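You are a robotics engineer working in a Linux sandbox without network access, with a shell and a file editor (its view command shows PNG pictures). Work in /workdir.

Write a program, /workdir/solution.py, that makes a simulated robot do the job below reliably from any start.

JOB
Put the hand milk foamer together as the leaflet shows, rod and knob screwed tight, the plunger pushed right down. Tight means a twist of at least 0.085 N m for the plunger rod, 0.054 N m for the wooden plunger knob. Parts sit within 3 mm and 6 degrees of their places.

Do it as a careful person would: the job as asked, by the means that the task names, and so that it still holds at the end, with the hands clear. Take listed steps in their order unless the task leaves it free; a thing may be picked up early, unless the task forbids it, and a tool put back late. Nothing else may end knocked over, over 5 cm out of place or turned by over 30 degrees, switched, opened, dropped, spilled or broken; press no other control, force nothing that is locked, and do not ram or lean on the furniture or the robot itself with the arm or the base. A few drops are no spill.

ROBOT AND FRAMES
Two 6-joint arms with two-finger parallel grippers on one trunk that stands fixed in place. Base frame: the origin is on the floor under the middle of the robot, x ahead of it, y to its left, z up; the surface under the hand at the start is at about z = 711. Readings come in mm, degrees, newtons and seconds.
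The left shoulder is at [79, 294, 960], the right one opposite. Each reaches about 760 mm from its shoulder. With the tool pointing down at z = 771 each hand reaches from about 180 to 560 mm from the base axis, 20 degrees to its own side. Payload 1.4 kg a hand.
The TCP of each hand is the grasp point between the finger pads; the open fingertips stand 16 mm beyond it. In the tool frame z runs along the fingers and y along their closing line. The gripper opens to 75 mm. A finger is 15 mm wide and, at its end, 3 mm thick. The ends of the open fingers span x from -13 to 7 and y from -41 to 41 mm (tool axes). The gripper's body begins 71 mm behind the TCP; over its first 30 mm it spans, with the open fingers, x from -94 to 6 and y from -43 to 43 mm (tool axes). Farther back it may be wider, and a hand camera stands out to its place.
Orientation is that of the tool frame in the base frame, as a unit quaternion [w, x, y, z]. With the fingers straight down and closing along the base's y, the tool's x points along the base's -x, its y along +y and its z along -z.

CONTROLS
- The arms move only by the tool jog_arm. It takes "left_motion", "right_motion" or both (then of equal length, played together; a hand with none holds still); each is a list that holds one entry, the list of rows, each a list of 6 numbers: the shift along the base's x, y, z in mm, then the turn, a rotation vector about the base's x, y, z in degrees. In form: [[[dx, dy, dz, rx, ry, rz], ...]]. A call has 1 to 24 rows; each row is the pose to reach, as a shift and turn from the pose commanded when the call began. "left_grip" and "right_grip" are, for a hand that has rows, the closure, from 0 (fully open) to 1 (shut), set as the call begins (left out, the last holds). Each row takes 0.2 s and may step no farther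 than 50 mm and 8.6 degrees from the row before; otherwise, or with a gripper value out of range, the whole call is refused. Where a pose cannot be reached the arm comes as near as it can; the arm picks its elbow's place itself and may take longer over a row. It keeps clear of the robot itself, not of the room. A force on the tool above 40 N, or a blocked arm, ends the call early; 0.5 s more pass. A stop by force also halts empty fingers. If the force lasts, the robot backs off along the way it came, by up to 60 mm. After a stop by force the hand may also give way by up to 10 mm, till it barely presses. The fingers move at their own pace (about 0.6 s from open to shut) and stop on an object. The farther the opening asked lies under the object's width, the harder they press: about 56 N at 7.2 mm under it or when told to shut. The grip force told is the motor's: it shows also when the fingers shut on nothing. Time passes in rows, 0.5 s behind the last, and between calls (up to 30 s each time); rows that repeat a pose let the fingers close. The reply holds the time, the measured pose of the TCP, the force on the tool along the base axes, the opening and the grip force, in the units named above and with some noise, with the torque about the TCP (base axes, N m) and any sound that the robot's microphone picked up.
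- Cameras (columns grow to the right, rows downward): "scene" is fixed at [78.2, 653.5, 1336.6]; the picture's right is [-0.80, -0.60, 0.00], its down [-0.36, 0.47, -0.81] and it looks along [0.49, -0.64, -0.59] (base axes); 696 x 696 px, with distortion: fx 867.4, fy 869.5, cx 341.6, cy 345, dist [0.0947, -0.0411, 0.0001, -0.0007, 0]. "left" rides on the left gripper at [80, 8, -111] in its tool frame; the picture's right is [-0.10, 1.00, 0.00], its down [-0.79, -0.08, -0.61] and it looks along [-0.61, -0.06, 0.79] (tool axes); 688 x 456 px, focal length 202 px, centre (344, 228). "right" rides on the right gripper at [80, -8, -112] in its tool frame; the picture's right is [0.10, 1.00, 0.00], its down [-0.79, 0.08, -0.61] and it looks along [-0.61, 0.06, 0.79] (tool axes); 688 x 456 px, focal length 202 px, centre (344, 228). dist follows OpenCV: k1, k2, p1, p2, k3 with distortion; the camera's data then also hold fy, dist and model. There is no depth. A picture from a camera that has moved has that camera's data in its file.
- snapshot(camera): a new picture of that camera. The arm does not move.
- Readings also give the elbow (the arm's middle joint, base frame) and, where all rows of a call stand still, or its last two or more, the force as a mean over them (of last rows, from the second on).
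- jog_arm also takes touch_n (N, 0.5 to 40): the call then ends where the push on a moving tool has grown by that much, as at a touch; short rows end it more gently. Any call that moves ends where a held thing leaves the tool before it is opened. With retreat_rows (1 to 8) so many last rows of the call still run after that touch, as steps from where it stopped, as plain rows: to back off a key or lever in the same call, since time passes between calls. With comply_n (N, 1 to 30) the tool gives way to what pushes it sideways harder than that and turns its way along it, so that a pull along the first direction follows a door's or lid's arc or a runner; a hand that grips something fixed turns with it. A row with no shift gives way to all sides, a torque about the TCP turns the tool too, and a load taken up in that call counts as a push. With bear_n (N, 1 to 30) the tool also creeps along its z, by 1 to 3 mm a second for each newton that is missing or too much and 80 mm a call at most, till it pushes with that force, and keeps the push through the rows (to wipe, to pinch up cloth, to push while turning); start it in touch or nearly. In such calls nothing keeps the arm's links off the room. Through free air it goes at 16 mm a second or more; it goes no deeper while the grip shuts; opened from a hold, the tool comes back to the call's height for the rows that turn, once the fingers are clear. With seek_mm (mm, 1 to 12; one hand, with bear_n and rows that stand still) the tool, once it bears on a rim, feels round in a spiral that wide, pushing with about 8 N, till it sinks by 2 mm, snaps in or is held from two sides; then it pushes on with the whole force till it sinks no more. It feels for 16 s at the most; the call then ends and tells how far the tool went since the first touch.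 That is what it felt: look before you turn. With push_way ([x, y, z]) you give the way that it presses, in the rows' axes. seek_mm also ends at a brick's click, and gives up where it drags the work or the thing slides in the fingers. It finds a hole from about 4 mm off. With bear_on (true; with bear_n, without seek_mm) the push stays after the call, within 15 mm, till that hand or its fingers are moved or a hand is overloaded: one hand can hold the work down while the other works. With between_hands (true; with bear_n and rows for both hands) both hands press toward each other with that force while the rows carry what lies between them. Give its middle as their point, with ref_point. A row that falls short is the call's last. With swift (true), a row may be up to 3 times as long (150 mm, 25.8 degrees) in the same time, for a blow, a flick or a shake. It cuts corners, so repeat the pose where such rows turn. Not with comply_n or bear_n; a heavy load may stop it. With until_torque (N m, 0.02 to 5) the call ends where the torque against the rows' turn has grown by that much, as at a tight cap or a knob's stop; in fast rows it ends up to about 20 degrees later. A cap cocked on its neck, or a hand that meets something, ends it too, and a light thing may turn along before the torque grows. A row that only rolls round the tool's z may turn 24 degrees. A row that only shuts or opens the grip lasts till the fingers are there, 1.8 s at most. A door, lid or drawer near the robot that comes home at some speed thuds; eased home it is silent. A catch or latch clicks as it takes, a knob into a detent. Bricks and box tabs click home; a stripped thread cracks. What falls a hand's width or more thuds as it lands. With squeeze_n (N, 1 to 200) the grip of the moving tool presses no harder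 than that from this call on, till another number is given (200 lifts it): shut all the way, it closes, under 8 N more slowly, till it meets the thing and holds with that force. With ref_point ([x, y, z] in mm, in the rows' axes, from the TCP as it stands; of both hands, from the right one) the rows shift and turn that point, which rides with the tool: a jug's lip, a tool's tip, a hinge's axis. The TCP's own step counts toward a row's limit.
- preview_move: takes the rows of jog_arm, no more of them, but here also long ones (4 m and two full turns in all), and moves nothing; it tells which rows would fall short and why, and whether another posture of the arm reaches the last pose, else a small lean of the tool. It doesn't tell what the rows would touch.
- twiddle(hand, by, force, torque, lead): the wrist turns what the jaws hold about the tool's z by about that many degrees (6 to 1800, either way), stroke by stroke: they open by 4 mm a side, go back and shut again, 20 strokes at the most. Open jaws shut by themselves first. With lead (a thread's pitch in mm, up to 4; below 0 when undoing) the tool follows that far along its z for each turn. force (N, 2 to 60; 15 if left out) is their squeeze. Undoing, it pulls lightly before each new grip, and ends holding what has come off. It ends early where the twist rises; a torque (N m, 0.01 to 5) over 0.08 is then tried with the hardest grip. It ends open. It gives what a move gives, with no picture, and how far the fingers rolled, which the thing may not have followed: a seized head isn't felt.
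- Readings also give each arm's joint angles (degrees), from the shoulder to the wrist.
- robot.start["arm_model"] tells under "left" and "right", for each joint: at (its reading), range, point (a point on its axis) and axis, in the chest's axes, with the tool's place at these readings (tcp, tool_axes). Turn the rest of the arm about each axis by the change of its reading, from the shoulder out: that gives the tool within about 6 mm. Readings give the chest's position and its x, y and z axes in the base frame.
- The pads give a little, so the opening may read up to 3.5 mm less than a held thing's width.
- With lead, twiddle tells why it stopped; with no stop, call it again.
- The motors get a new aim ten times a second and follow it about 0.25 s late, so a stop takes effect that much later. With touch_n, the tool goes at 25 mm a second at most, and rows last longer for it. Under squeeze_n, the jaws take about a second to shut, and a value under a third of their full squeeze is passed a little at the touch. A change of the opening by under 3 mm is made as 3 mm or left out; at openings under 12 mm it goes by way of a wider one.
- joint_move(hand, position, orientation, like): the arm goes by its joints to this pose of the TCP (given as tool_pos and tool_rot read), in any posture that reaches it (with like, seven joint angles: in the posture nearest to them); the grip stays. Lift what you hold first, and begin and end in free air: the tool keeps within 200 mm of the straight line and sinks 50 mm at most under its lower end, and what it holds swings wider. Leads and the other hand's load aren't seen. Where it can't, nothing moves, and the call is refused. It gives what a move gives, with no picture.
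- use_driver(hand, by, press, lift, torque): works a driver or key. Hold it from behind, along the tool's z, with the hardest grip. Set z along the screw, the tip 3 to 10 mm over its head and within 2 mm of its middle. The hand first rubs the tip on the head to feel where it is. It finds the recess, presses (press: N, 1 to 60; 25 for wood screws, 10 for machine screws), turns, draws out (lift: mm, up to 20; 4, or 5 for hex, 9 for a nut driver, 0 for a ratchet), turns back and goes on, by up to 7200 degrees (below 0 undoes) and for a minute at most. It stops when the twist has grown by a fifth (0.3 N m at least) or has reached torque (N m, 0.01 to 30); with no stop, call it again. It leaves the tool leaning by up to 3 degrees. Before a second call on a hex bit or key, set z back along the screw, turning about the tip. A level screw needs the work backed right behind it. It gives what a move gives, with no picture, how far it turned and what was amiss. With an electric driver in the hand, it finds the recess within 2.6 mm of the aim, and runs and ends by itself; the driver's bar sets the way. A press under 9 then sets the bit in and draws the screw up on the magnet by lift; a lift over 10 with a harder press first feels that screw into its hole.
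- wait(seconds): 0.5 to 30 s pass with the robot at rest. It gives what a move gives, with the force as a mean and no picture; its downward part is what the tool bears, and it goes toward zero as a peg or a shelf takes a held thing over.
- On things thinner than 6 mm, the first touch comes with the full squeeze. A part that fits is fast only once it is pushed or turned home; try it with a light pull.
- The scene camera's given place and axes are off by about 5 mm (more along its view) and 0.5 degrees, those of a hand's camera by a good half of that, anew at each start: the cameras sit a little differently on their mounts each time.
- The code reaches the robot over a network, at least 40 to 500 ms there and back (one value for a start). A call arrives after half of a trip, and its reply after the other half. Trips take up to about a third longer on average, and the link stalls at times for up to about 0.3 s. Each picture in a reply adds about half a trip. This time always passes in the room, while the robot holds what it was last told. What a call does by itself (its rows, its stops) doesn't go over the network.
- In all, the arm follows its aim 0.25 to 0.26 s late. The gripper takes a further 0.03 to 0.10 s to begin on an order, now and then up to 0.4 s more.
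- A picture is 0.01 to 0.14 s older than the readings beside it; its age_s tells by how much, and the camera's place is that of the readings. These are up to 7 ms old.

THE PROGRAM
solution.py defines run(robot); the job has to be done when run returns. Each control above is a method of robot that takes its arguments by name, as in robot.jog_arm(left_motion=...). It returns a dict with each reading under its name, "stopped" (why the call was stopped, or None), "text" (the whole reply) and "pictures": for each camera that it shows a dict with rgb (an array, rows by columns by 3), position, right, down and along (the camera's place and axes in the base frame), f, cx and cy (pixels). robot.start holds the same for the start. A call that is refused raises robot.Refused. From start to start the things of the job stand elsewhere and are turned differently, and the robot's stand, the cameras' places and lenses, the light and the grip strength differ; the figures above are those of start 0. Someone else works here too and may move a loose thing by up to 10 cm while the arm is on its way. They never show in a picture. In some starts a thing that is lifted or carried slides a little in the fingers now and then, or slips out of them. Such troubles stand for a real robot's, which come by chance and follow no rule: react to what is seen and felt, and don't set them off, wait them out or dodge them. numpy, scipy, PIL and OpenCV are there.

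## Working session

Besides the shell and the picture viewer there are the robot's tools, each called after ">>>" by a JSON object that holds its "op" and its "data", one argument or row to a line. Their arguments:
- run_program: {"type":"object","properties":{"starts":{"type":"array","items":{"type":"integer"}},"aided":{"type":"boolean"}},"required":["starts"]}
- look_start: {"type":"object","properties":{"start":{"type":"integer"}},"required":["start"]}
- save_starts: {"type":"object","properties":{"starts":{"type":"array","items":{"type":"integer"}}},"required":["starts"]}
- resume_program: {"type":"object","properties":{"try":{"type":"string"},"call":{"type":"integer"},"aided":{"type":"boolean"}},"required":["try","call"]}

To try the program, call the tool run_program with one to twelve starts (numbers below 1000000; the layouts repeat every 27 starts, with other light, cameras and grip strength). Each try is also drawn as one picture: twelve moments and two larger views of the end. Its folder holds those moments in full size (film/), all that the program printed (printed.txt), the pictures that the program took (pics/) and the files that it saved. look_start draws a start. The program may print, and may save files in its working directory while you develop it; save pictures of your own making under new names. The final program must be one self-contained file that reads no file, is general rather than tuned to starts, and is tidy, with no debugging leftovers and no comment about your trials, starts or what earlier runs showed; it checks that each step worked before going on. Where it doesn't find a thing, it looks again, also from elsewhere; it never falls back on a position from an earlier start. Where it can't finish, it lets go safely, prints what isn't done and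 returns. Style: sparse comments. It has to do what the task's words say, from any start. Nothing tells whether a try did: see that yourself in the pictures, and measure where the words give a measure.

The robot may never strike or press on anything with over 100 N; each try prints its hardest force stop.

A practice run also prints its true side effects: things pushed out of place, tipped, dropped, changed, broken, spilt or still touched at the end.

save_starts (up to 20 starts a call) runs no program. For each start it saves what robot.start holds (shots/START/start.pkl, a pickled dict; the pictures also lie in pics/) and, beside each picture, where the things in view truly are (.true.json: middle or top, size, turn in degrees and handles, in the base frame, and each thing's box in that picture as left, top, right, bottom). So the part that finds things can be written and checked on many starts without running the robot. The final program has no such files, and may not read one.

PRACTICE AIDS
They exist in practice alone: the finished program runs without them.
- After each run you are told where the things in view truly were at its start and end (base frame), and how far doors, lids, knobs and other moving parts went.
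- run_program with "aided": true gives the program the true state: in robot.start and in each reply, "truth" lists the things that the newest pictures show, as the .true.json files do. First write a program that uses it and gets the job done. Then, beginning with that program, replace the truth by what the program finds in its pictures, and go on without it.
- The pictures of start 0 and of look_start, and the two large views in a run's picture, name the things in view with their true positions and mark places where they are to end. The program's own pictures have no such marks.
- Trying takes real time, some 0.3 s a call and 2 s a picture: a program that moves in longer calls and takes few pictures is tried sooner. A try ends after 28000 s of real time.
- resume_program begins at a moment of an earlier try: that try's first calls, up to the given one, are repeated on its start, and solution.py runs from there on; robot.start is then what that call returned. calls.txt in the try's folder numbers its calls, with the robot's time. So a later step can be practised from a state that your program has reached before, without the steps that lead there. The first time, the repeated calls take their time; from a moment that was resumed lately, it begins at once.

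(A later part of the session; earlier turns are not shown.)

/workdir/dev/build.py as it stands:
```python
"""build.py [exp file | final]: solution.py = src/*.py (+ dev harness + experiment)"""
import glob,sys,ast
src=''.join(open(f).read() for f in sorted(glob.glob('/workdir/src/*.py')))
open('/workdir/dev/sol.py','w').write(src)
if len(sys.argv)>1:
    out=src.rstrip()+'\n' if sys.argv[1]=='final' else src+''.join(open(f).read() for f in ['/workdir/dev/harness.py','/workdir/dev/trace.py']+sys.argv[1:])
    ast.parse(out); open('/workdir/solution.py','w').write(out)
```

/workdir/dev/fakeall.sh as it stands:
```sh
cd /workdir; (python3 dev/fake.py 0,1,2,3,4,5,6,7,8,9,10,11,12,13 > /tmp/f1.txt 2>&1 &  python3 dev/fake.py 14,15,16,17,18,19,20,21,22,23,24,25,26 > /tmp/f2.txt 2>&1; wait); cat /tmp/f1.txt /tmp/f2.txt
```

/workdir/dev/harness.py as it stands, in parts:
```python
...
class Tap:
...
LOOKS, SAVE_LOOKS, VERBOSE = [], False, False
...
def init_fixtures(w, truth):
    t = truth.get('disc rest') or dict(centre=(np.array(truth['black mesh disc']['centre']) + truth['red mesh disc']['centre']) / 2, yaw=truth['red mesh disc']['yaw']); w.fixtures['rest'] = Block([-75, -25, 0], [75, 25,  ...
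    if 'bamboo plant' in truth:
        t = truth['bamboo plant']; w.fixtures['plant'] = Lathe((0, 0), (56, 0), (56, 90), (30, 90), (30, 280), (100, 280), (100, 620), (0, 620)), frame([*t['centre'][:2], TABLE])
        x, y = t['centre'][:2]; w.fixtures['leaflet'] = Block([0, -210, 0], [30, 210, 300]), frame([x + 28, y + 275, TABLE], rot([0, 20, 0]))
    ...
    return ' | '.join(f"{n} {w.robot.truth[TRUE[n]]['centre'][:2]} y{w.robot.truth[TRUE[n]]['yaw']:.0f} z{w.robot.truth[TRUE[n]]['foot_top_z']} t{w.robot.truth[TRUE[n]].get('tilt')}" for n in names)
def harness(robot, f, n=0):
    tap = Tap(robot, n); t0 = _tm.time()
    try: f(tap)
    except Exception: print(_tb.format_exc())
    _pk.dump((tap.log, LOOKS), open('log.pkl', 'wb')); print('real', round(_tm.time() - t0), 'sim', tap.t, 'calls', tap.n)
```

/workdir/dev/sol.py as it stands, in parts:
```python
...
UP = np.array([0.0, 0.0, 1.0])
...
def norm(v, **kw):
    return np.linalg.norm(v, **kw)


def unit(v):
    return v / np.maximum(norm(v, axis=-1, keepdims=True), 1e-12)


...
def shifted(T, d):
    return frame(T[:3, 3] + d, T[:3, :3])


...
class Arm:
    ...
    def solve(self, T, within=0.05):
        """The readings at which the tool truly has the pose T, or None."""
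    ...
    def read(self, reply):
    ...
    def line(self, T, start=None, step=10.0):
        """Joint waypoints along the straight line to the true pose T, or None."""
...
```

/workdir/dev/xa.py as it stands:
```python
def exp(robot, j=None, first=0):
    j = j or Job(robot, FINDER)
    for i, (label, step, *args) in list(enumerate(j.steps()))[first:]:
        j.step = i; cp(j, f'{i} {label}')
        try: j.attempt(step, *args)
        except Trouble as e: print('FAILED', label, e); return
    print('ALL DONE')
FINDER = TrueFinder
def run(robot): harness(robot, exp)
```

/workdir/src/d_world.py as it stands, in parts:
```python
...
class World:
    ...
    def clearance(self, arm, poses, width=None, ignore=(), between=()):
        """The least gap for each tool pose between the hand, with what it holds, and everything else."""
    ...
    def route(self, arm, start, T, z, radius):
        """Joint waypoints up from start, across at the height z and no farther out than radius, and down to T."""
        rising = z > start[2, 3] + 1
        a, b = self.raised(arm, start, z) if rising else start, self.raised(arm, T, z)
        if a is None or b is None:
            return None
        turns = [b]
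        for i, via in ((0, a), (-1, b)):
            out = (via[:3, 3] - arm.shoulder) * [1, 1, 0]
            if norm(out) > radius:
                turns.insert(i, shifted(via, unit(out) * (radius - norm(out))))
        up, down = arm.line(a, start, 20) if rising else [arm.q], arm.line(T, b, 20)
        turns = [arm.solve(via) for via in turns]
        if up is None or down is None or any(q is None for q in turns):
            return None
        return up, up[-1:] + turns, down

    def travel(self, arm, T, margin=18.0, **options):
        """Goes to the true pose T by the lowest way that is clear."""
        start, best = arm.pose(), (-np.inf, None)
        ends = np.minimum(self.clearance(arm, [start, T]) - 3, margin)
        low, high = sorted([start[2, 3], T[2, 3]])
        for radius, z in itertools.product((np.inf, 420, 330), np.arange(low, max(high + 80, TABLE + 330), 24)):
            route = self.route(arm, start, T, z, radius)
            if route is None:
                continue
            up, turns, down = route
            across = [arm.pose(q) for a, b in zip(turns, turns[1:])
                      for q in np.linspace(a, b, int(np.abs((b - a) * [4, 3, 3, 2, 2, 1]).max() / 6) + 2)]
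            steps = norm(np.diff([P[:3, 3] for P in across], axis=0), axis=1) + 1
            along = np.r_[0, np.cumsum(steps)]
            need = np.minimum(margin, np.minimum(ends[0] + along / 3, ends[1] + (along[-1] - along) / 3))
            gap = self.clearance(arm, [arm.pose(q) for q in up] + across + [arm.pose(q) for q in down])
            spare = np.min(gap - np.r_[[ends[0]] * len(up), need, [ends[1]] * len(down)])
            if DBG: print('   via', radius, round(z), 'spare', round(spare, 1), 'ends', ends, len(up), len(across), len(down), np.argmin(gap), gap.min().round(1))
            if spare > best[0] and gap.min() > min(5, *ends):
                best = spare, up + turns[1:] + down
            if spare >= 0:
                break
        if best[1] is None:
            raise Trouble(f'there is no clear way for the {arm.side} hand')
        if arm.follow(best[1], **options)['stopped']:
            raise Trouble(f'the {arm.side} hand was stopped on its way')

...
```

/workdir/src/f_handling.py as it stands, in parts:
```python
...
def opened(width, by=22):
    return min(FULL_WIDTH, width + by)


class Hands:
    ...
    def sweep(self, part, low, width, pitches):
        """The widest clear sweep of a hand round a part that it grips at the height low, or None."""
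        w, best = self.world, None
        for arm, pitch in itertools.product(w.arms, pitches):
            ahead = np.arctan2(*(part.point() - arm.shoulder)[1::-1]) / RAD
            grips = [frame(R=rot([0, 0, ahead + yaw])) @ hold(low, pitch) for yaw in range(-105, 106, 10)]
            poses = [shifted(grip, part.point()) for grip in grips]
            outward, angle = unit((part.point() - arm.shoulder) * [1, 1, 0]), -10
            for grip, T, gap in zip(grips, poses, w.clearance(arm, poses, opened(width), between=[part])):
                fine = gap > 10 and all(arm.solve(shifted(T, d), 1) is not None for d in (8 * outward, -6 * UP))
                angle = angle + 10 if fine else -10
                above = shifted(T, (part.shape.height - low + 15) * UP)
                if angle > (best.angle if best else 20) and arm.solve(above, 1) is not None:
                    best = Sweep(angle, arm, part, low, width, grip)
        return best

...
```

View /workdir/view/a.png

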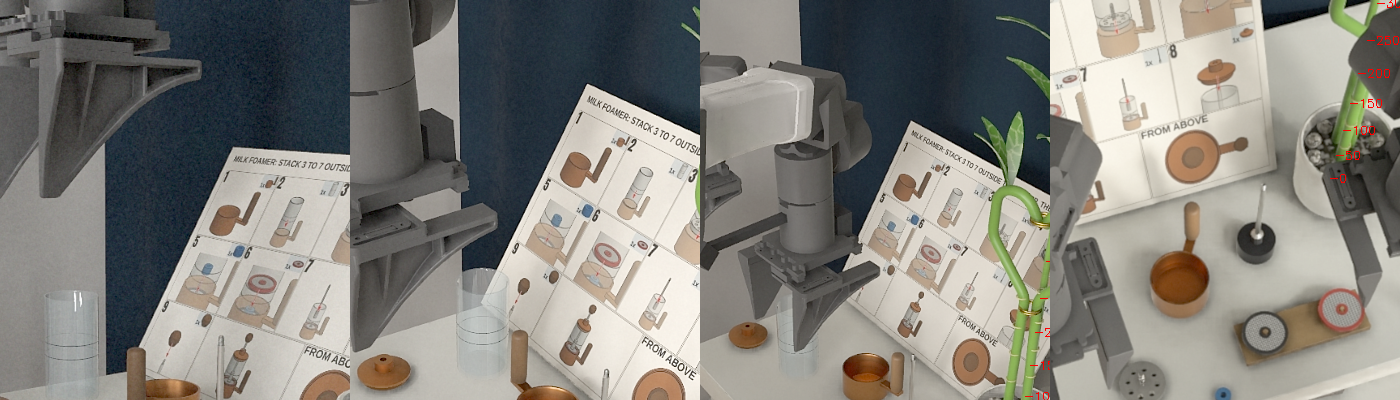

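```bash
cd /workdir; python3 - <<'EOF'
p='/workdir/src/d_world.py'; s=open(p).read()
a=s.index("        turns = [b]\n"); b=s.index("        up, down = arm.line(a")
s=s[:a]+'''        turns = [b]
        if radius:
            outs = [(via[:3, 3] - arm.shoulder) * [1, 1, 0] for via in (a, b)]
            a_in, b_in = (shifted(via, unit(out) * min(radius - norm(out), 0)) for via, out in zip((a, b), outs))
            climb = b[2, 3] - a[2, 3]
            turns = [a_in, shifted(a_in, climb * UP) if climb > 0 else shifted(b_in, -climb * UP), b_in, b]
'''+s[b:]
s=s.replace("itertools.product((np.inf, 420, 330),","itertools.product((None, 420, 330),")
s=s.replace("gap.min() > min(5, *ends)","gap.min() > min(4, *ends)")
s=s.replace('''        """Joint waypoints up from start, across at the height z and no farther out than radius, and down to T."""''','''        """Joint waypoints up from start to the height z, across (drawn in to radius, if given) and down to T."""''')
open(p,'w').write(s)
p='/workdir/src/f_handling.py'; s=open(p).read()
s=s.replace('''                above = shifted(T, (part.shape.height - low + 15) * UP)
                if angle > (best.angle if best else 20) and arm.solve(above, 1) is not None:
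''','''                above = [shifted(T, h * UP) for h in np.linspace(10, part.shape.height - low + 25, 5)]
                if (angle > (best.angle if best else 20) and arm.solve(above[-1], 1) is not None
                        and w.clearance(arm, above, opened(width), between=[part]).min() > 7):
''')
open(p,'w').write(s)
p='/workdir/dev/harness.py'; s=open(p).read()
s=s.replace("(30, 280), (100, 280), (100, 620)","(30, 250), (75, 250), (75, 380), (100, 380), (100, 620)")
open(p,'w').write(s)
EOF
bash dev/fakeall.sh | sed 's/ \[.*//' | grep -E "FAIL|Err|NONE" | cut -c1-250
```

```text
21 holH:R30/32 >(363,92) bea:L15/35 pla:L0/30 >(416,-55) bla:R0/31 spa:R0/36 red:R0/31 rod:R30/32 ~r210p0 ~NONE pla:L30/33 lid:L45/30 kno:R30/32 ~l210p0
```

```bash
cd /workdir; python3 - <<'EOF'
p='/workdir/dev/harness.py'; s=open(p).read()
a=s.index("def harness(robot")
s=s[:a]+'''def harness(robot, f, n=0, quiet=False):
    tap = Tap(robot, n); t0 = _tm.time(); out = _sys.stdout
    if quiet: _sys.stdout = open('trace.txt', 'w', buffering=1)
    try: f(tap)
    except Exception: print(_tb.format_exc())
    _pk.dump((tap.log, LOOKS), open('log.pkl', 'wb')); _sys.stdout = out
    if quiet: print(open('trace.txt').read().strip().split('\\n')[-1][:150])
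    print('real', round(_tm.time() - t0), 'sim', tap.t, 'calls', tap.n)
'''
open(p,'w').write(s)
EOF
sed -i 's/harness(robot, exp)/harness(robot, exp, quiet=True)/' dev/xa.py; python3 dev/build.py dev/xa.py
```

```text
(no output)
```

>>> {"op": "run_program", "data": {
  "starts": [0,1,2,3,4,6,7,9,11,13,17,21],
  "aided": true
}}

```text
start 0: the program ran to its end; ended at 428 s after 288 calls; force stops 0; side effects: hf plate is still touched; hf coarse is still touched; picture: runs/030_start0/film.png
truly, at the start (base frame, mm): copper beaker holder middle [563.0, 164.0, 758.0], turned -8.0 degrees; foamer beaker middle [513.0, 299.0, 768.0], turned 4.0 degrees; plunger foot plate middle [420.0, 278.0, 729.0], turned 51.0 degrees; black mesh disc middle [422.0, 25.0, 735.0], turned -89.0 degrees; blue spacer middle [409.0, 109.0, 716.0], turned -12.0 degrees; red mesh disc middle [423.0, -67.0, 735.0], turned -89.0 degrees; copper foamer lid middle [520.0, 59.0, 724.0], turned -79.0 degrees; plunger rod middle [565.0, -12.0, 783.0], turned -90.0 degrees; wooden plunger knob middle [467.0, -151.0, 723.0], turned -9.0 degrees; disc rest middle [423.0, -21.0, 726.0], turned -89.0 degrees; pebble middle [588.0, -160.0, 797.0], turned -70.0 degrees; rod stand middle [565.0, -12.0, 722.0], turned -90.0 degrees; pebble middle [610.0, -168.0, 797.0], turned -75.0 degrees; pebble middle [574.0, -119.0, 798.0], turned -61.0 degrees; bamboo plant middle [630.0, -137.0, 1018.0], turned -80.0 degrees; pebble middle [588.0, -100.0, 797.0], turned -4.0 degrees
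truly, at the end (base frame, mm): copper beaker holder middle [475.0, 185.0, 758.0], turned -8.0 degrees; foamer beaker middle [457.0, 188.0, 774.0], turned -11.0 degrees; plunger foot plate middle [418.0, 283.0, 730.0], turned 51.0 degrees; black mesh disc middle [418.0, 284.0, 729.0], turned 46.0 degrees; blue spacer middle [409.0, 109.0, 716.0], turned -12.0 degrees; red mesh disc middle [423.0, -67.0, 735.0], turned -89.0 degrees; copper foamer lid middle [520.0, 59.0, 724.0], turned -79.0 degrees; plunger rod middle [565.0, -12.0, 783.0], turned -90.0 degrees; wooden plunger knob middle [467.0, -151.0, 723.0], turned -9.0 degrees; disc rest middle [423.0, -21.0, 726.0], turned -89.0 degrees; rod stand middle [565.0, -12.0, 722.0], turned -90.0 degrees; leaflet middle [754.0, 138.0, 844.0], turned -90.0 degrees; pebble middle [610.0, -93.0, 798.0], turned -12.0 degrees; bamboo plant middle [630.0, -137.0, 1018.0], turned -80.0 degrees; pebble middle [632.0, -100.0, 798.0], turned -73.0 degrees
FAILED the black disc on the stud the black disc sticks on the plate
real 504 sim 427.9 calls 288

start 1: the program ran to its end; ended at 1378 s after 759 calls; force stops 0; side effects: none; picture: runs/030_start1/film.png
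truly, at the start (base frame, mm): copper beaker holder middle [614.0, 17.0, 758.0], turned 145.0 degrees; foamer beaker middle [614.0, 177.0, 768.0], turned -34.0 degrees; plunger foot plate middle [496.0, 32.0, 729.0], turned 47.0 degrees; black mesh disc middle [504.0, -105.0, 735.0], turned -95.0 degrees; blue spacer middle [483.0, 118.0, 716.0], turned -5.0 degrees; red mesh disc middle [495.0, -197.0, 735.0], turned -95.0 degrees; copper foamer lid middle [510.0, 221.0, 724.0], turned -148.0 degrees; plunger rod middle [618.0, -87.0, 783.0], turned -79.0 degrees; wooden plunger knob middle [512.0, -292.0, 723.0], turned -7.0 degrees
truly, at the end (base frame, mm): copper beaker holder middle [440.0, -317.0, 758.0], turned 103.0 degrees; foamer beaker middle [443.0, -334.0, 774.0], turned -91.0 degrees; plunger foot plate middle [476.0, 85.0, 729.0], turned 44.0 degrees; black mesh disc middle [458.0, -3.0, 713.0], turned -132.0 degrees; blue spacer middle [484.0, 121.0, 716.0], turned -2.0 degrees; red mesh disc middle [496.0, -197.0, 735.0], turned -96.0 degrees; copper foamer lid middle [510.0, 221.0, 724.0], turned -148.0 degrees; plunger rod middle [618.0, -87.0, 783.0], turned -79.0 degrees; wooden plunger knob middle [512.0, -292.0, 723.0], turned -7.0 degrees; disc rest middle [500.0, -151.0, 726.0], turned -96.0 degrees; rod stand middle [618.0, -87.0, 722.0], turned -79.0 degrees; pebble middle [638.0, -200.0, 797.0], turned -4.0 degrees; pebble middle [624.0, -219.0, 798.0], turned -61.0 degrees; pebble middle [660.0, -193.0, 798.0], turned -12.0 degrees; pebble middle [624.0, -242.0, 798.0], turned 42.0 degrees; pebble middle [682.0, -200.0, 798.0], turned -73.0 degrees
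FAILED the black disc on the stud the black disc cannot be brought to its place
real 1499 sim 1377.0 calls 759

start 2: the program ran to its end; ended at 416 s after 267 calls; force stops 0; side effects: hf plate is still touched; hf coarse is still touched; picture: runs/030_start2/film.png
truly, at the start (base frame, mm): copper beaker holder middle [538.0, 85.0, 758.0], turned 172.0 degrees; foamer beaker middle [560.0, 194.0, 768.0], turned -95.0 degrees; plunger foot plate middle [433.0, 84.0, 729.0], turned -92.0 degrees; black mesh disc middle [475.0, -85.0, 735.0], turned -91.0 degrees; blue spacer middle [409.0, -133.0, 716.0], turned -97.0 degrees; red mesh disc middle [473.0, -177.0, 735.0], turned -91.0 degrees; copper foamer lid middle [443.0, 183.0, 724.0], turned -123.0 degrees; plunger rod middle [600.0, -99.0, 783.0], turned -113.0 degrees; wooden plunger knob middle [491.0, -269.0, 723.0], turned -62.0 degrees; disc rest middle [474.0, -131.0, 726.0], turned -91.0 degrees; pebble middle [574.0, -219.0, 798.0], turned -61.0 degrees; pebble middle [588.0, -200.0, 797.0], turned -4.0 degrees; pebble middle [574.0, -242.0, 798.0], turned 42.0 degrees; bamboo plant middle [630.0, -237.0, 1018.0], turned -80.0 degrees; pebble middle [610.0, -193.0, 798.0], turned -12.0 degrees; pebble middle [588.0, -260.0, 797.0], turned -70.0 degrees
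truly, at the end (base frame, mm): copper beaker holder middle [389.0, -310.0, 758.0], turned 124.0 degrees; foamer beaker middle [398.0, -324.0, 774.0], turned -170.0 degrees; plunger foot plate middle [389.0, -237.0, 730.0], turned 2.0 degrees; black mesh disc middle [388.0, -237.0, 729.0], turned -140.0 degrees; blue spacer middle [409.0, -133.0, 716.0], turned -97.0 degrees; red mesh disc middle [473.0, -177.0, 735.0], turned -91.0 degrees; copper foamer lid middle [443.0, 183.0, 724.0], turned -123.0 degrees; plunger rod middle [600.0, -99.0, 783.0], turned -113.0 degrees; wooden plunger knob middle [491.0, -269.0, 723.0], turned -62.0 degrees; disc rest middle [473.0, -131.0, 726.0], turned -90.0 degrees; pebble middle [574.0, -242.0, 798.0], turned 42.0 degrees; pebble middle [574.0, -219.0, 798.0], turned -61.0 degrees; pebble middle [588.0, -260.0, 797.0], turned -70.0 degrees; pebble middle [588.0, -200.0, 797.0], turned -4.0 degrees; pebble middle [610.0, -268.0, 797.0], turned -75.0 degrees; pebble middle [610.0, -193.0, 798.0], turned -12.0 degrees
FAILED the black disc on the stud the black disc sticks on the plate
real 456 sim 416.0 calls 267

start 3: the program ran to its end; ended at 350 s after 254 calls; force stops 0; side effects: hf coarse is still touched; picture: runs/030_start3/film.png
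truly, at the start (base frame, mm): copper beaker holder middle [519.0, 171.0, 758.0], turned 2.0 degrees; foamer beaker middle [549.0, 261.0, 768.0], turned -101.0 degrees; plunger foot plate middle [416.0, 205.0, 729.0], turned 17.0 degrees; black mesh disc middle [430.0, 84.0, 735.0], turned -91.0 degrees; blue spacer middle [518.0, 339.0, 716.0], turned -106.0 degrees; red mesh disc middle [429.0, -8.0, 735.0], turned -91.0 degrees; copper foamer lid middle [453.0, 300.0, 724.0], turned -82.0 degrees; plunger rod middle [553.0, 60.0, 783.0], turned -56.0 degrees; wooden plunger knob middle [440.0, -135.0, 723.0], turned -33.0 degrees; disc rest middle [429.0, 38.0, 726.0], turned -91.0 degrees; rod stand middle [553.0, 60.0, 722.0], turned -56.0 degrees; pebble middle [588.0, -110.0, 797.0], turned -70.0 degrees; pebble middle [588.0, -50.0, 797.0], turned -4.0 degrees; pebble middle [574.0, -92.0, 798.0], turned 42.0 degrees; pebble middle [574.0, -68.0, 798.0], turned -61.0 degrees
truly, at the end (base frame, mm): copper beaker holder middle [517.0, 171.0, 758.0], turned 1.0 degrees; foamer beaker middle [499.0, 171.0, 774.0], turned -113.0 degrees; plunger foot plate middle [404.0, 200.0, 729.0], turned 16.0 degrees; black mesh disc middle [405.0, 200.0, 729.0], turned -140.0 degrees; blue spacer middle [518.0, 339.0, 716.0], turned -106.0 degrees; red mesh disc middle [429.0, -8.0, 735.0], turned -91.0 degrees; copper foamer lid middle [453.0, 300.0, 724.0], turned -82.0 degrees; plunger rod middle [553.0, 60.0, 783.0], turned -56.0 degrees; wooden plunger knob middle [440.0, -135.0, 723.0], turned -33.0 degrees; disc rest middle [429.0, 38.0, 726.0], turned -91.0 degrees; rod stand middle [553.0, 60.0, 722.0], turned -56.0 degrees; pebble middle [588.0, -50.0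, 797.0], turned -4.0 degrees; pebble middle [574.0, -68.0, 798.0], turned -61.0 degrees; pebble middle [610.0, -42.0, 798.0], turned -12.0 degrees; pebble middle [574.0, -92.0, 798.0], turned 42.0 degrees; pebble middle [632.0, -50.0, 798.0], turned -73.0 degrees
FAILED the black disc on the stud the black disc sticks on the plate
real 409 sim 349.5 calls 254

start 4: the program ran to its end; ended at 1877 s after 970 calls; force stops 0; side effects: none; picture: runs/030_start4/film.png
truly, at the start (base frame, mm): copper beaker holder middle [610.0, -7.0, 758.0], turned 123.0 degrees; foamer beaker middle [651.0, 181.0, 768.0], turned -67.0 degrees; plunger foot plate middle [492.0, 17.0, 729.0], turned -164.0 degrees; black mesh disc middle [479.0, -94.0, 735.0], turned -77.0 degrees; blue spacer middle [570.0, 171.0, 716.0], turned 10.0 degrees; red mesh disc middle [499.0, -184.0, 735.0], turned -77.0 degrees; copper foamer lid middle [465.0, 144.0, 724.0], turned -112.0 degrees; plunger rod middle [610.0, -111.0, 783.0], turned -88.0 degrees; wooden plunger knob middle [509.0, -274.0, 723.0], turned -167.0 degrees; disc rest middle [489.0, -139.0, 726.0], turned -77.0 degrees; rod stand middle [610.0, -111.0, 722.0], turned -88.0 degrees
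truly, at the end (base frame, mm): copper beaker holder middle [444.0, -317.0, 758.0], turned 82.0 degrees; foamer beaker middle [440.0, -333.0, 774.0], turned -175.0 degrees; black mesh disc middle [439.0, -334.0, 732.0], turned -112.0 degrees; red mesh disc middle [440.0, -334.0, 747.0], turned -119.0 degrees; copper foamer lid middle [440.0, -333.0, 836.0], turned -171.0 degrees; plunger rod middle [440.0, -333.0, 816.0], turned -81.0 degrees; wooden plunger knob middle [440.0, -333.0, 887.0], turned 166.0 degrees; disc rest middle [489.0, -139.0, 726.0], turned -78.0 degrees; pebble middle [625.0, -242.0, 798.0], turned 42.0 degrees; pebble middle [639.0, -261.0, 797.0], turned -69.0 degrees; pebble middle [625.0, -219.0, 798.0], turned -61.0 degrees; pebble middle [661.0, -268.0, 797.0], turned -74.0 degrees; bamboo plant middle [681.0, -237.0, 1018.0], turned -80.0 degrees; pebble middle [638.0, -200.0, 797.0], turned -4.0 degrees; pebble middle [683.0, -260.0, 798.0], turned -47.0 degrees; pebble middle [660.0, -193.0, 798.0], turned -12.0 degrees
ALL DONE
real 2567 sim 1877.2 calls 970

start 6: the program ran to its end; ended at 714 s after 441 calls; force stops 0; side effects: hf plate is still touched; hf coarse is still touched; picture: runs/030_start6/film.png
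truly, at the start (base frame, mm): copper beaker holder middle [602.0, 150.0, 758.0], turned -3.0 degrees; foamer beaker middle [617.0, 248.0, 768.0], turned 63.0 degrees; plunger foot plate middle [493.0, 240.0, 729.0], turned -19.0 degrees; black mesh disc middle [494.0, 83.0, 735.0], turned -91.0 degrees; blue spacer middle [507.0, 176.0, 716.0], turned -126.0 degrees; red mesh disc middle [492.0, -9.0, 735.0], turned -91.0 degrees; copper foamer lid middle [479.0, 364.0, 724.0], turned 165.0 degrees; plunger rod middle [604.0, 65.0, 783.0], turned -110.0 degrees; wooden plunger knob middle [497.0, -192.0, 723.0], turned -112.0 degrees; disc rest middle [493.0, 37.0, 726.0], turned -91.0 degrees; rod stand middle [604.0, 65.0, 722.0], turned -110.0 degrees; pebble middle [638.0, -50.0, 797.0], turned -4.0 degrees; pebble middle [624.0, -69.0, 798.0], turned -61.0 degrees; pebble middle [660.0, -43.0, 798.0], turned -12.0 degrees; pebble middle [638.0, -110.0, 797.0], turned -70.0 degrees
truly, at the end (base frame, mm): copper beaker holder middle [461.0, -93.0, 758.0], turned -51.0 degrees; foamer beaker middle [450.0, -79.0, 774.0], turned 31.0 degrees; plunger foot plate middle [476.0, 248.0, 730.0], turned 10.0 degrees; black mesh disc middle [476.0, 248.0, 727.0], turned -8.0 degrees; blue spacer middle [507.0, 176.0, 716.0], turned -126.0 degrees; red mesh disc middle [492.0, -9.0, 735.0], turned -91.0 degrees; copper foamer lid middle [479.0, 364.0, 724.0], turned 165.0 degrees; plunger rod middle [604.0, 65.0, 783.0], turned -110.0 degrees; wooden plunger knob middle [497.0, -192.0, 723.0], turned -112.0 degrees; disc rest middle [493.0, 37.0, 726.0], turned -91.0 degrees; rod stand middle [604.0, 65.0, 722.0], turned -110.0 degrees; leaflet middle [804.0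, 188.0, 844.0], turned -90.0 degrees; pebble middle [638.0, -50.0, 797.0], turned -4.0 degrees; pebble middle [660.0, -43.0, 798.0], turned -12.0 degrees; pebble middle [624.0, -69.0, 798.0], turned -61.0 degrees; pebble middle [682.0, -50.0, 798.0], turned -73.0 degrees
FAILED the black disc on the stud the black disc sticks on the plate
real 798 sim 713.1 calls 441

start 7: the program ran to its end; ended at 511 s after 310 calls; force stops 0; side effects: hf plate is still touched; hf coarse is still touched; picture: runs/030_start7/film.png
truly, at the start (base frame, mm): copper beaker holder middle [617.0, 137.0, 758.0], turned -4.0 degrees; foamer beaker middle [582.0, 250.0, 768.0], turned -125.0 degrees; plunger foot plate middle [481.0, 191.0, 729.0], turned 85.0 degrees; black mesh disc middle [479.0, 84.0, 735.0], turned -87.0 degrees; blue spacer middle [559.0, 64.0, 716.0], turned 146.0 degrees; red mesh disc middle [484.0, -8.0, 735.0], turned -87.0 degrees; copper foamer lid middle [478.0, 325.0, 724.0], turned 115.0 degrees; plunger rod middle [661.0, 56.0, 783.0], turned -102.0 degrees; wooden plunger knob middle [509.0, -135.0, 723.0], turned -80.0 degrees; disc rest middle [481.0, 38.0, 726.0], turned -87.0 degrees; pebble middle [624.0, -92.0, 798.0], turned 42.0 degrees; pebble middle [624.0, -69.0, 798.0], turned -61.0 degrees; pebble middle [638.0, -110.0, 797.0], turned -70.0 degrees; pebble middle [638.0, -50.0, 797.0], turned -4.0 degrees; bamboo plant middle [680.0, -87.0, 1018.0], turned -80.0 degrees; pebble middle [660.0, -118.0, 797.0], turned -75.0 degrees
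truly, at the end (base frame, mm): copper beaker holder middle [456.0, -94.0, 758.0], turned -80.0 degrees; foamer beaker middle [453.0, -77.0, 774.0], turned -161.0 degrees; plunger foot plate middle [504.0, 184.0, 729.0], turned 86.0 degrees; black mesh disc middle [505.0, 183.0, 729.0], turned -14.0 degrees; blue spacer middle [559.0, 64.0, 716.0], turned 146.0 degrees; red mesh disc middle [484.0, -8.0, 735.0], turned -87.0 degrees; copper foamer lid middle [478.0, 325.0, 724.0], turned 115.0 degrees; plunger rod middle [661.0, 56.0, 783.0], turned -102.0 degrees; wooden plunger knob middle [509.0, -135.0, 723.0], turned -80.0 degrees; disc rest middle [481.0, 38.0, 726.0], turned -87.0 degrees; rod stand middle [661.0, 56.0, 722.0], turned -102.0 degrees; pebble middle [638.0, -50.0, 797.0], turned -4.0 degrees; pebble middle [660.0, -43.0, 798.0], turned -12.0 degrees; pebble middle [624.0, -69.0, 798.0], turned -61.0 degrees; leaflet middle [804.0, 188.0, 844.0], turned -90.0 degrees; pebble middle [682.0, -50.0, 798.0], turned -73.0 degrees
FAILED the black disc on the stud the black disc sticks on the plate
real 586 sim 510.6 calls 310

start 9: the program ran to its end; ended at 1207 s after 748 calls; force stops 0; side effects: none; picture: runs/030_start9/film.png
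truly, at the start (base frame, mm): copper beaker holder middle [560.0, 89.0, 758.0], turned -57.0 degrees; foamer beaker middle [597.0, 217.0, 768.0], turned -173.0 degrees; plunger foot plate middle [450.0, 76.0, 729.0], turned 5.0 degrees; black mesh disc middle [456.0, -78.0, 735.0], turned -90.0 degrees; blue spacer middle [397.0, 166.0, 716.0], turned -34.0 degrees; red mesh disc middle [456.0, -170.0, 735.0], turned -90.0 degrees; copper foamer lid middle [474.0, 223.0, 724.0], turned -80.0 degrees; plunger rod middle [585.0, -61.0, 783.0], turned -91.0 degrees; wooden plunger knob middle [450.0, -349.0, 723.0], turned 130.0 degrees; disc rest middle [456.0, -124.0, 726.0], turned -90.0 degrees; pebble middle [574.0, -169.0, 798.0], turned -61.0 degrees; pebble middle [574.0, -192.0, 798.0], turned 42.0 degrees; pebble middle [588.0, -150.0, 797.0], turned -4.0 degrees; bamboo plant middle [630.0, -187.0, 1018.0], turned -80.0 degrees; pebble middle [610.0, -143.0, 798.0], turned -12.0 degrees; pebble middle [588.0, -210.0, 797.0], turned -70.0 degrees
truly, at the end (base frame, mm): copper beaker holder middle [395.0, -7.0, 758.0], turned -112.0 degrees; foamer beaker middle [402.0, 9.0, 774.0], turned 134.0 degrees; black mesh disc middle [402.0, 9.0, 732.0], turned -106.0 degrees; red mesh disc middle [402.0, 9.0, 747.0], turned -119.0 degrees; copper foamer lid middle [402.0, 9.0, 836.0], turned -111.0 degrees; plunger rod middle [402.0, 9.0, 816.0], turned -69.0 degrees; wooden plunger knob middle [494.0, 85.0, 723.0], turned 102.0 degrees; disc rest middle [455.0, -124.0, 726.0], turned -90.0 degrees; pebble middle [589.0, -149.0, 797.0], turned -5.0 degrees; pebble middle [575.0, -167.0, 798.0], turned -62.0 degrees; rod stand middle [581.0, -63.0, 722.0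], turned -91.0 degrees; pebble middle [611.0, -142.0, 798.0], turned -13.0 degrees; pebble middle [575.0, -190.0, 798.0], turned 41.0 degrees; bamboo plant middle [631.0, -187.0, 1018.0], turned -81.0 degrees; pebble middle [633.0, -150.0, 798.0], turned -74.0 degrees; pebble middle [588.0, -209.0, 797.0], turned -71.0 degrees
FAILED screwing the knob tight the fingers missed the knob
real 2002 sim 1207.2 calls 748

start 11: the program ran to its end; ended at 60 s after 32 calls; force stops 0; side effects: hf holder on the floor; picture: runs/030_start11/film.png
truly, at the start (base frame, mm): copper beaker holder middle [542.0, 257.0, 758.0], turned -151.0 degrees; foamer beaker middle [654.0, 352.0, 768.0], turned -11.0 degrees; plunger foot plate middle [605.0, 144.0, 729.0], turned 164.0 degrees; black mesh disc middle [484.0, 62.0, 735.0], turned -91.0 degrees; blue spacer middle [486.0, 161.0, 716.0], turned -50.0 degrees; red mesh disc middle [483.0, -30.0, 735.0], turned -91.0 degrees; copper foamer lid middle [534.0, 366.0, 724.0], turned -169.0 degrees; plunger rod middle [584.0, 41.0, 783.0], turned -93.0 degrees; wooden plunger knob middle [497.0, -169.0, 723.0], turned 122.0 degrees; disc rest middle [484.0, 16.0, 726.0], turned -91.0 degrees; rod stand middle [584.0, 41.0, 722.0], turned -93.0 degrees; pebble middle [638.0, -110.0, 797.0], turned -70.0 degrees; pebble middle [624.0, -92.0, 798.0], turned 42.0 degrees; pebble middle [660.0, -118.0, 797.0], turned -75.0 degrees
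truly, at the end (base frame, mm): copper beaker holder middle [205.0, -21.0, 73.0], turned -160.0 degrees; foamer beaker middle [654.0, 352.0, 768.0], turned -11.0 degrees; plunger foot plate middle [605.0, 144.0, 729.0], turned 164.0 degrees; black mesh disc middle [484.0, 62.0, 735.0], turned -91.0 degrees; blue spacer middle [486.0, 161.0, 716.0], turned -50.0 degrees; red mesh disc middle [483.0, -30.0, 735.0], turned -91.0 degrees; copper foamer lid middle [534.0, 366.0, 724.0], turned -169.0 degrees; plunger rod middle [584.0, 41.0, 783.0], turned -93.0 degrees; wooden plunger knob middle [497.0, -169.0, 723.0], turned 122.0 degrees; disc rest middle [484.0, 16.0, 726.0], turned -91.0 degrees; rod stand middle [584.0, 41.0, 722.0], turned -93.0 degrees; pebble middle [638.0, -50.0, 797.0], turned -4.0 degrees; pebble middle [624.0, -69.0, 798.0], turned -61.0 degrees; pebble middle [660.0, -43.0, 798.0], turned -12.0 degrees; pebble middle [624.0, -92.0, 798.0], turned 42.0 degrees; leaflet middle [804.0, 188.0, 844.0], turned -90.0 degrees
FAILED setting out the holder no hand can get at the holder
real 103 sim 60.0 calls 32

start 13: the program ran to its end; ended at 2566 s after 1583 calls; force stops 0; side effects: none; picture: runs/030_start13/film.png
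truly, at the start (base frame, mm): copper beaker holder middle [564.0, 43.0, 758.0], turned 128.0 degrees; foamer beaker middle [597.0, 165.0, 768.0], turned -113.0 degrees; plunger foot plate middle [453.0, 99.0, 729.0], turned -70.0 degrees; black mesh disc middle [446.0, -127.0, 735.0], turned -91.0 degrees; blue spacer middle [389.0, -37.0, 716.0], turned 132.0 degrees; red mesh disc middle [444.0, -219.0, 735.0], turned -91.0 degrees; copper foamer lid middle [451.0, 193.0, 724.0], turned 92.0 degrees; plunger rod middle [523.0, -64.0, 783.0], turned -111.0 degrees; wooden plunger knob middle [514.0, -379.0, 723.0], turned -89.0 degrees; disc rest middle [445.0, -173.0, 726.0], turned -91.0 degrees; rod stand middle [523.0, -64.0, 722.0], turned -111.0 degrees; pebble middle [574.0, -219.0, 798.0], turned -61.0 degrees; pebble middle [588.0, -200.0, 797.0], turned -4.0 degrees; pebble middle [574.0, -242.0, 798.0], turned 42.0 degrees; bamboo plant middle [630.0, -237.0, 1018.0], turned -80.0 degrees; pebble middle [610.0, -193.0, 798.0], turned -12.0 degrees
truly, at the end (base frame, mm): copper beaker holder middle [397.0, -317.0, 758.0], turned 60.0 degrees; foamer beaker middle [388.0, -333.0, 774.0], turned -175.0 degrees; black mesh disc middle [388.0, -334.0, 732.0], turned -136.0 degrees; red mesh disc middle [389.0, -334.0, 747.0], turned -59.0 degrees; copper foamer lid middle [389.0, -334.0, 836.0], turned 52.0 degrees; plunger rod middle [388.0, -334.0, 816.0], turned 159.0 degrees; wooden plunger knob middle [388.0, -334.0, 887.0], turned 105.0 degrees; disc rest middle [445.0, -173.0, 726.0], turned -91.0 degrees; pebble middle [574.0, -242.0, 798.0], turned 42.0 degrees; pebble middle [588.0, -260.0, 797.0], turned -70.0 degrees; pebble middle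 [574.0, -219.0, 798.0], turned -61.0 degrees; pebble middle [610.0, -268.0, 797.0], turned -75.0 degrees; bamboo plant middle [630.0, -237.0, 1018.0], turned -80.0 degrees; pebble middle [632.0, -260.0, 798.0], turned -47.0 degrees; pebble middle [646.0, -242.0, 798.0], turned 54.0 degrees; pebble middle [632.0, -200.0, 798.0], turned -73.0 degrees
ALL DONE
real 3253 sim 2565.8 calls 1583

start 17: the program ran to its end; ended at 791 s after 523 calls; force stops 0; side effects: hf plate is still touched; hf coarse is still touched; picture: runs/030_start17/film.png
truly, at the start (base frame, mm): copper beaker holder middle [574.0, -12.0, 758.0], turned -41.0 degrees; foamer beaker middle [591.0, 104.0, 768.0], turned -24.0 degrees; plunger foot plate middle [421.0, -24.0, 729.0], turned 98.0 degrees; black mesh disc middle [451.0, -105.0, 735.0], turned -92.0 degrees; blue spacer middle [480.0, 47.0, 716.0], turned -100.0 degrees; red mesh disc middle [447.0, -197.0, 735.0], turned -92.0 degrees; copper foamer lid middle [425.0, 143.0, 724.0], turned -115.0 degrees; plunger rod middle [565.0, -112.0, 783.0], turned -90.0 degrees; wooden plunger knob middle [454.0, -349.0, 723.0], turned -94.0 degrees; disc rest middle [449.0, -151.0, 726.0], turned -92.0 degrees; pebble middle [574.0, -242.0, 798.0], turned 42.0 degrees; pebble middle [588.0, -260.0, 797.0], turned -70.0 degrees; bamboo plant middle [630.0, -237.0, 1018.0], turned -80.0 degrees; pebble middle [610.0, -193.0, 798.0], turned -12.0 degrees; pebble middle [610.0, -268.0, 797.0], turned -75.0 degrees; pebble middle [632.0, -200.0, 798.0], turned -73.0 degrees
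truly, at the end (base frame, mm): copper beaker holder middle [512.0, 202.0, 758.0], turned -31.0 degrees; foamer beaker middle [496.0, 211.0, 774.0], turned -7.0 degrees; plunger foot plate middle [411.0, 30.0, 730.0], turned 125.0 degrees; black mesh disc middle [411.0, 31.0, 730.0], turned -134.0 degrees; blue spacer middle [480.0, 47.0, 716.0], turned -100.0 degrees; copper foamer lid middle [425.0, 143.0, 724.0], turned -115.0 degrees; plunger rod middle [565.0, -112.0, 783.0], turned -90.0 degrees; wooden plunger knob middle [454.0, -349.0, 723.0], turned -94.0 degrees; disc rest middle [449.0, -152.0, 726.0], turned -92.0 degrees; rod stand middle [565.0, -112.0, 722.0], turned -90.0 degrees; leaflet middle [754.0, 38.0, 844.0], turned -90.0 degrees; bamboo plant middle [630.0, -237.0, 1018.0], turned -80.0 degrees
FAILED the black disc on the stud the black disc sticks on the plate
real 903 sim 790.3 calls 523

start 21: the program ran to its end; ended at 496 s after 259 calls; force stops 0; side effects: hf plate is still touched; hf coarse is still touched; picture: runs/030_start21/film.png
truly, at the start (base frame, mm): copper beaker holder middle [501.0, -67.0, 758.0], turned -31.0 degrees; foamer beaker middle [507.0, 131.0, 768.0], turned -123.0 degrees; plunger foot plate middle [389.0, 17.0, 729.0], turned 157.0 degrees; black mesh disc middle [398.0, -131.0, 735.0], turned -90.0 degrees; blue spacer middle [347.0, -65.0, 716.0], turned -53.0 degrees; red mesh disc middle [398.0, -223.0, 735.0], turned -90.0 degrees; copper foamer lid middle [405.0, 157.0, 724.0], turned 126.0 degrees; plunger rod middle [515.0, -162.0, 783.0], turned -90.0 degrees; wooden plunger knob middle [368.0, -331.0, 723.0], turned -166.0 degrees; disc rest middle [398.0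, -177.0, 726.0], turned -90.0 degrees; pebble middle [524.0, -292.0, 798.0], turned 42.0 degrees; pebble middle [538.0, -250.0, 797.0], turned -4.0 degrees; bamboo plant middle [580.0, -287.0, 1018.0], turned -80.0 degrees; pebble middle [538.0, -310.0, 797.0], turned -70.0 degrees; pebble middle [560.0, -243.0, 798.0], turned -12.0 degrees; pebble middle [560.0, -318.0, 797.0], turned -75.0 degrees
truly, at the end (base frame, mm): copper beaker holder middle [372.0, 89.0, 758.0], turned 15.0 degrees; foamer beaker middle [355.0, 85.0, 774.0], turned -128.0 degrees; plunger foot plate middle [406.0, -58.0, 730.0], turned -143.0 degrees; black mesh disc middle [406.0, -58.0, 727.0], turned -122.0 degrees; blue spacer middle [347.0, -65.0, 716.0], turned -53.0 degrees; red mesh disc middle [398.0, -223.0, 735.0], turned -90.0 degrees; copper foamer lid middle [405.0, 157.0, 724.0], turned 126.0 degrees; plunger rod middle [515.0, -162.0, 783.0], turned -90.0 degrees; wooden plunger knob middle [368.0, -331.0, 723.0], turned -166.0 degrees; disc rest middle [398.0, -177.0, 726.0], turned -90.0 degrees; rod stand middle [515.0, -162.0, 722.0], turned -90.0 degrees; pebble middle [538.0, -250.0, 797.0], turned -4.0 degrees; pebble middle [560.0, -243.0, 798.0], turned -12.0 degrees; pebble middle [582.0, -250.0, 798.0], turned -73.0 degrees; bamboo plant middle [580.0, -287.0, 1018.0], turned -80.0 degrees; pebble middle [596.0, -269.0, 797.0], turned 15.0 degrees
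FAILED the black disc on the stud the black disc sticks on the plate
real 553 sim 495.0 calls 259
```

```bash
cd /workdir
cut -c1-200 runs/030_start11/trace.txt; echo ----9; grep -n "knob" runs/030_start9/trace.txt | cut -c1-210 | head -24; echo ---1; grep -v "watch\|== cp" runs/030_start1/trace.txt | cut -c1-170 | sed -n 8,30p
```

```text
== cp 0 0 finding the parts t=0
== cp 15 1 setting out the holder t=30.2
[24|49] took holder handle left 15 w 17.1 local [-34.31  36.88  90.1 ] tilt 1.5 m 0.83
[26|52] brought holder [454.32 268.1  729.03] local [-34.49  36.91  90.41] tilt 1.3 w 17.1 true [441.0, 258.0] z[727.0, 831.0] t4 y-147
  [30] heard: thud
  refind holder [221.44 -15.01  20.  ] by 780.5 {'lid': np.float64(0.6458333333333334), 'black disc': np.float64(0.8739495798319328), 'red disc': np.float64(0.8431372549019608), 'stand': np.float64(0.
Trying again: holder
Trying again: no hand can get at the holder
Trying again: no hand can get at the holder
Trying again: no hand can get at the holder
Trying again: no hand can get at the holder
Trying again: no hand can get at the holder
Trying again: no hand can get at the holder
FAILED setting out the holder no hand can get at the holder
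----9
69:  refind plate [ 411. -259.  719.] by 10.6 {'holder': np.float64(0.8691588785046729), 'black disc': np.float64(0.1111111111111111), 'plate': np.float64(0.1), 'knob': np.float64(0.9411764705882353), 'handle':
91:  refind rod [ 452. -246.  711.] by 20.9 {'stand': np.float64(0.953125), 'knob': np.float64(0.9411764705882353), 'red disc': np.float64(0.16883116883116883), 'rod': np.float64(0.2986111111111111)}
112:== cp 660 11 the knob on the rod t=1057.7
113:[676|1083] took knob knob right 30 w 25.4 local [ 6.93  0.07 22.59] tilt 0.4 m 1.00
114:[679|1090] brought knob [400.51  13.8  904.67] local [ 7.05  0.24 22.27] tilt 0.5 w 25.4 true [399.0, 11.0] z[903.0, 929.0] t1 y-180
115:[699|1122]    watch knob [ -2.35   1.84 132.21] F [ 0.1 -0.6  0.2] m 0.97 0.53 true [404.0, 10.0] z[883.0, 909.0] t2 y-180 | true [402.0, 9.0] z[750.0, 883.0] t0 y-69
116:[701|1125]    watch knob [ -4.78   3.27 131.33] F [-1.1  0.2 -0.6] m 1.00 0.48 true [406.0, 11.0] z[882.0, 909.0] t2 y-179 | true [402.0, 9.0] z[750.0, 883.0] t0 y-69
117:[704|1128] fitted knob [  0.   0. 130.] m 0.04 true [494.0, 85.0] z[711.0, 736.0] t180 y102
118:== cp 704 12 screwing the knob tight t=1128.3
119:[704|1128] sweep knob (200, 'left', '15')
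120:Trying again: the fingers missed the knob
121:[712|1148] sweep knob (190, 'left', '15')
122:Trying again: the fingers missed the knob
123:[718|1158] sweep knob (190, 'left', '15')
124:Trying again: the fingers missed the knob
125:[724|1168] sweep knob (190, 'left', '15')
126:Trying again: the fingers missed the knob
127:[730|1178] sweep knob (190, 'left', '15')
128:Trying again: the fingers missed the knob
129:[736|1187] sweep knob (190, 'left', '15')
130:Trying again: the fingers missed the knob
131:[742|1197] sweep knob (190, 'left', '15')
132:Trying again: the fingers missed the knob
133:FAILED screwing the knob tight the fingers missed the knob
---1
[69|157] brought beaker [ 437.   -336.34  761.86] local [ 31.76  -3.51 121.84] tilt 1.6 w 58.8 true [430.0, -334.0] z[763.0, 884.0] t5 y-87
[140|276] fitted beaker [0.29 0.64 4.94] m 0.58 true [443.0, -334.0] z[716.0, 831.0] t0 y-91
[152|303] took plate plate left 15 w 50.1 local [ 0.65 -0.01 19.46] tilt 0.7 m 0.87
[154|306] brought plate [454.59  55.97 729.67] local [ 0.6  -0.03 19.58] tilt 0.4 w 50.1 true [454.0, 56.0] z[730.0, 768.0] t1 y46
[160|317] down plate [452.16  56.21 710.97] true [452.0, 56.0] z[711.0, 748.0] t0 y46
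[174|346] took black disc black disc right 30 w 50.4 local [ 1.25  0.36 13.33] tilt 0.6 m 0.79
[176|351] brought black disc [451.61  55.98 766.64] local [ 1.29  0.54 13.24] tilt 0.4 w 50.4 true [452.0, 55.0] z[767.0, 772.0] t0 y-127
Trying again: the black disc sticks on the plate
[196|384] brought black disc [455.33  57.49 767.05] local [ 1.53  0.07 12.46] tilt 0.7 w 50.4 true [456.0, 57.0] z[766.0, 771.0] t1 y-127
Trying again: the black disc does not go on the plate
[351|646] brought black disc [454.14  58.08 764.23] local [ 2.67  0.02 10.66] tilt 0.5 w 50.4 true [456.0, 59.0] z[762.0, 768.0] t1 y-127
Trying again: the black disc does not go on the plate
[497|896] brought black disc [451.68  57.75 762.32] local [ 2.66  0.06 10.58] tilt 0.7 w 50.4 true [454.0, 58.0] z[760.0, 767.0] t1 y-127
Trying again: the black disc sticks on the plate
[617|1121] brought black disc [466.76  71.86 762.9 ] local [ 2.48 -0.16 10.73] tilt 1.4 w 50.4 true [469.0, 73.0] z[762.0, 767.0] t0 y-127
  refind plate [466.  71. 711.] by 5.2 {'stand': np.float64(0.9622641509433962), 'lid': np.float64(0.5853658536585366), 'plate': np.float64(0.27419354838709675), 'rod': n
Trying again: the black disc sticks on the plate
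[662|1202] brought black disc [450.21  -3.9  731.02] local [ 2.91 -0.1  10.63] tilt 0.8 w 50.4 true [452.0, -3.0] z[730.0, 736.0] t1 y-132
[668|1212] down black disc [452.    -4.94 711.  ] true [452.0, -5.0] z[711.0, 716.0] t0 y-132
  refind black disc [452.  -5. 711.] by 0.2 {'plate': np.float64(0.872093023255814), 'black disc': np.float64(0.2731707317073171), 'stand': np.float64(0.423728813559322),
[679|1237] took black disc black disc left 15 w 50.7 local [ 2.45  0.04 19.6 ] tilt 0.5 m 0.94
[681|1240] brought black disc [450.    -1.91 731.59] local [ 2.39  0.01 19.82] tilt 0.4 w 50.7 true [450.0, -3.0] z[732.0, 737.0] t0 y-132
[687|1251] down black disc [448.35  -0.42 710.99] true [449.0, -2.0] z[711.0, 716.0] t0 y-132
```

```bash
cd /workdir; for s in 4 13; do echo "--- $s"; grep -E "Trying|== cp|refind|STOP|find " runs/030_start$s/trace.txt | cut -c1-110 | uniq | head -34; done; grep -h "^  \[" runs/030_start*/trace.txt | sed 's/\[[0-9]*\]//; s/[-0-9.]\+/N/g' | cut -c1-140 | sort | uniq -c | sort -rn | head
```

```text
--- 4
== cp 0 0 finding the parts t=0
== cp 15 1 setting out the holder t=34.3
== cp 34 2 the beaker in the holder t=79.7
== cp 95 3 setting out the foot plate t=202.5
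== cp 113 4 the black disc on the stud t=241.1
Trying again: the black disc sticks on the plate
  refind plate [452.  55. 711.] by 4.0 {'lid': np.float64(0.9607843137254902), 'stand': np.float64(0.981818181
Trying again: the black disc sticks on the plate
  refind plate [450.  53. 711.] by 2.4 {'plate': np.float64(0.40714285714285714), 'stand': np.float64(0.983050
Trying again: the black disc sticks on the plate
  refind plate [446.  49. 711.] by 4.0 {'stand': np.float64(0.9848484848484849), 'lid': np.float64(0.931818181
Trying again: the black disc sticks on the plate
  refind plate [442.  45. 711.] by 4.1 {'lid': np.float64(0.9210526315789473), 'stand': np.float64(0.984615384
Trying again: the black disc sticks on the plate
== cp 345 5 the spacer on the stud t=640.7
== cp 375 6 the red disc on the stud t=701.8
== cp 454 7 the rod on the stud t=853.6
== cp 487 8 screwing the rod tight t=915.3
== cp 662 9 the plunger in the beaker t=1289.7
== cp 705 10 the lid over the rod t=1374.9
== cp 735 11 the knob on the rod t=1430.0
  refind knob [ 509. -274.  711.] by 0.4 {'holder': np.float64(0.631768953068592), 'lid': np.float64(0.1575342
== cp 818 12 screwing the knob tight t=1579.2
== cp 969 13 taking the hands away t=1871.6
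--- 13
== cp 0 0 finding the parts t=0
== cp 15 1 setting out the holder t=32.0
== cp 34 2 the beaker in the holder t=73.1
== cp 95 3 setting out the foot plate t=180.3
== cp 115 4 the black disc on the stud t=216.4
Trying again: the black disc sticks on the plate
== cp 328 5 the spacer on the stud t=533.3
Trying again: the spacer sticks on the plate
== cp 428 6 the red disc on the stud t=682.1
Trying again: the red disc does not go on the plate
Trying again: the red disc sticks on the plate
== cp 1116 7 the rod on the stud t=1762.1
== cp 1164 8 screwing the rod tight t=1833.2
== cp 1307 9 the plunger in the beaker t=2085.7
== cp 1355 10 the lid over the rod t=2174.0
  refind lid [455. 207. 711.] by 14.2 {'lid': np.float64(0.26666666666666666)}
Trying again: lid
== cp 1400 11 the knob on the rod t=2252.0
== cp 1442 12 screwing the knob tight t=2320.3
  [1566] STOP stopped in row 3 (right hand): the held thing left the tool; the commanded pose is now the measu
== cp 1582 13 taking the hands away t=2560.5
      1    the right forearm leant on something, up to N N
      1    stopped in row N (right hand): the held thing left the tool; the commanded pose is now the measured one
      1    heard: thud
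      1    STOP stopped in row N (right hand): the held thing left the tool; the commanded pose is now the measured one
```

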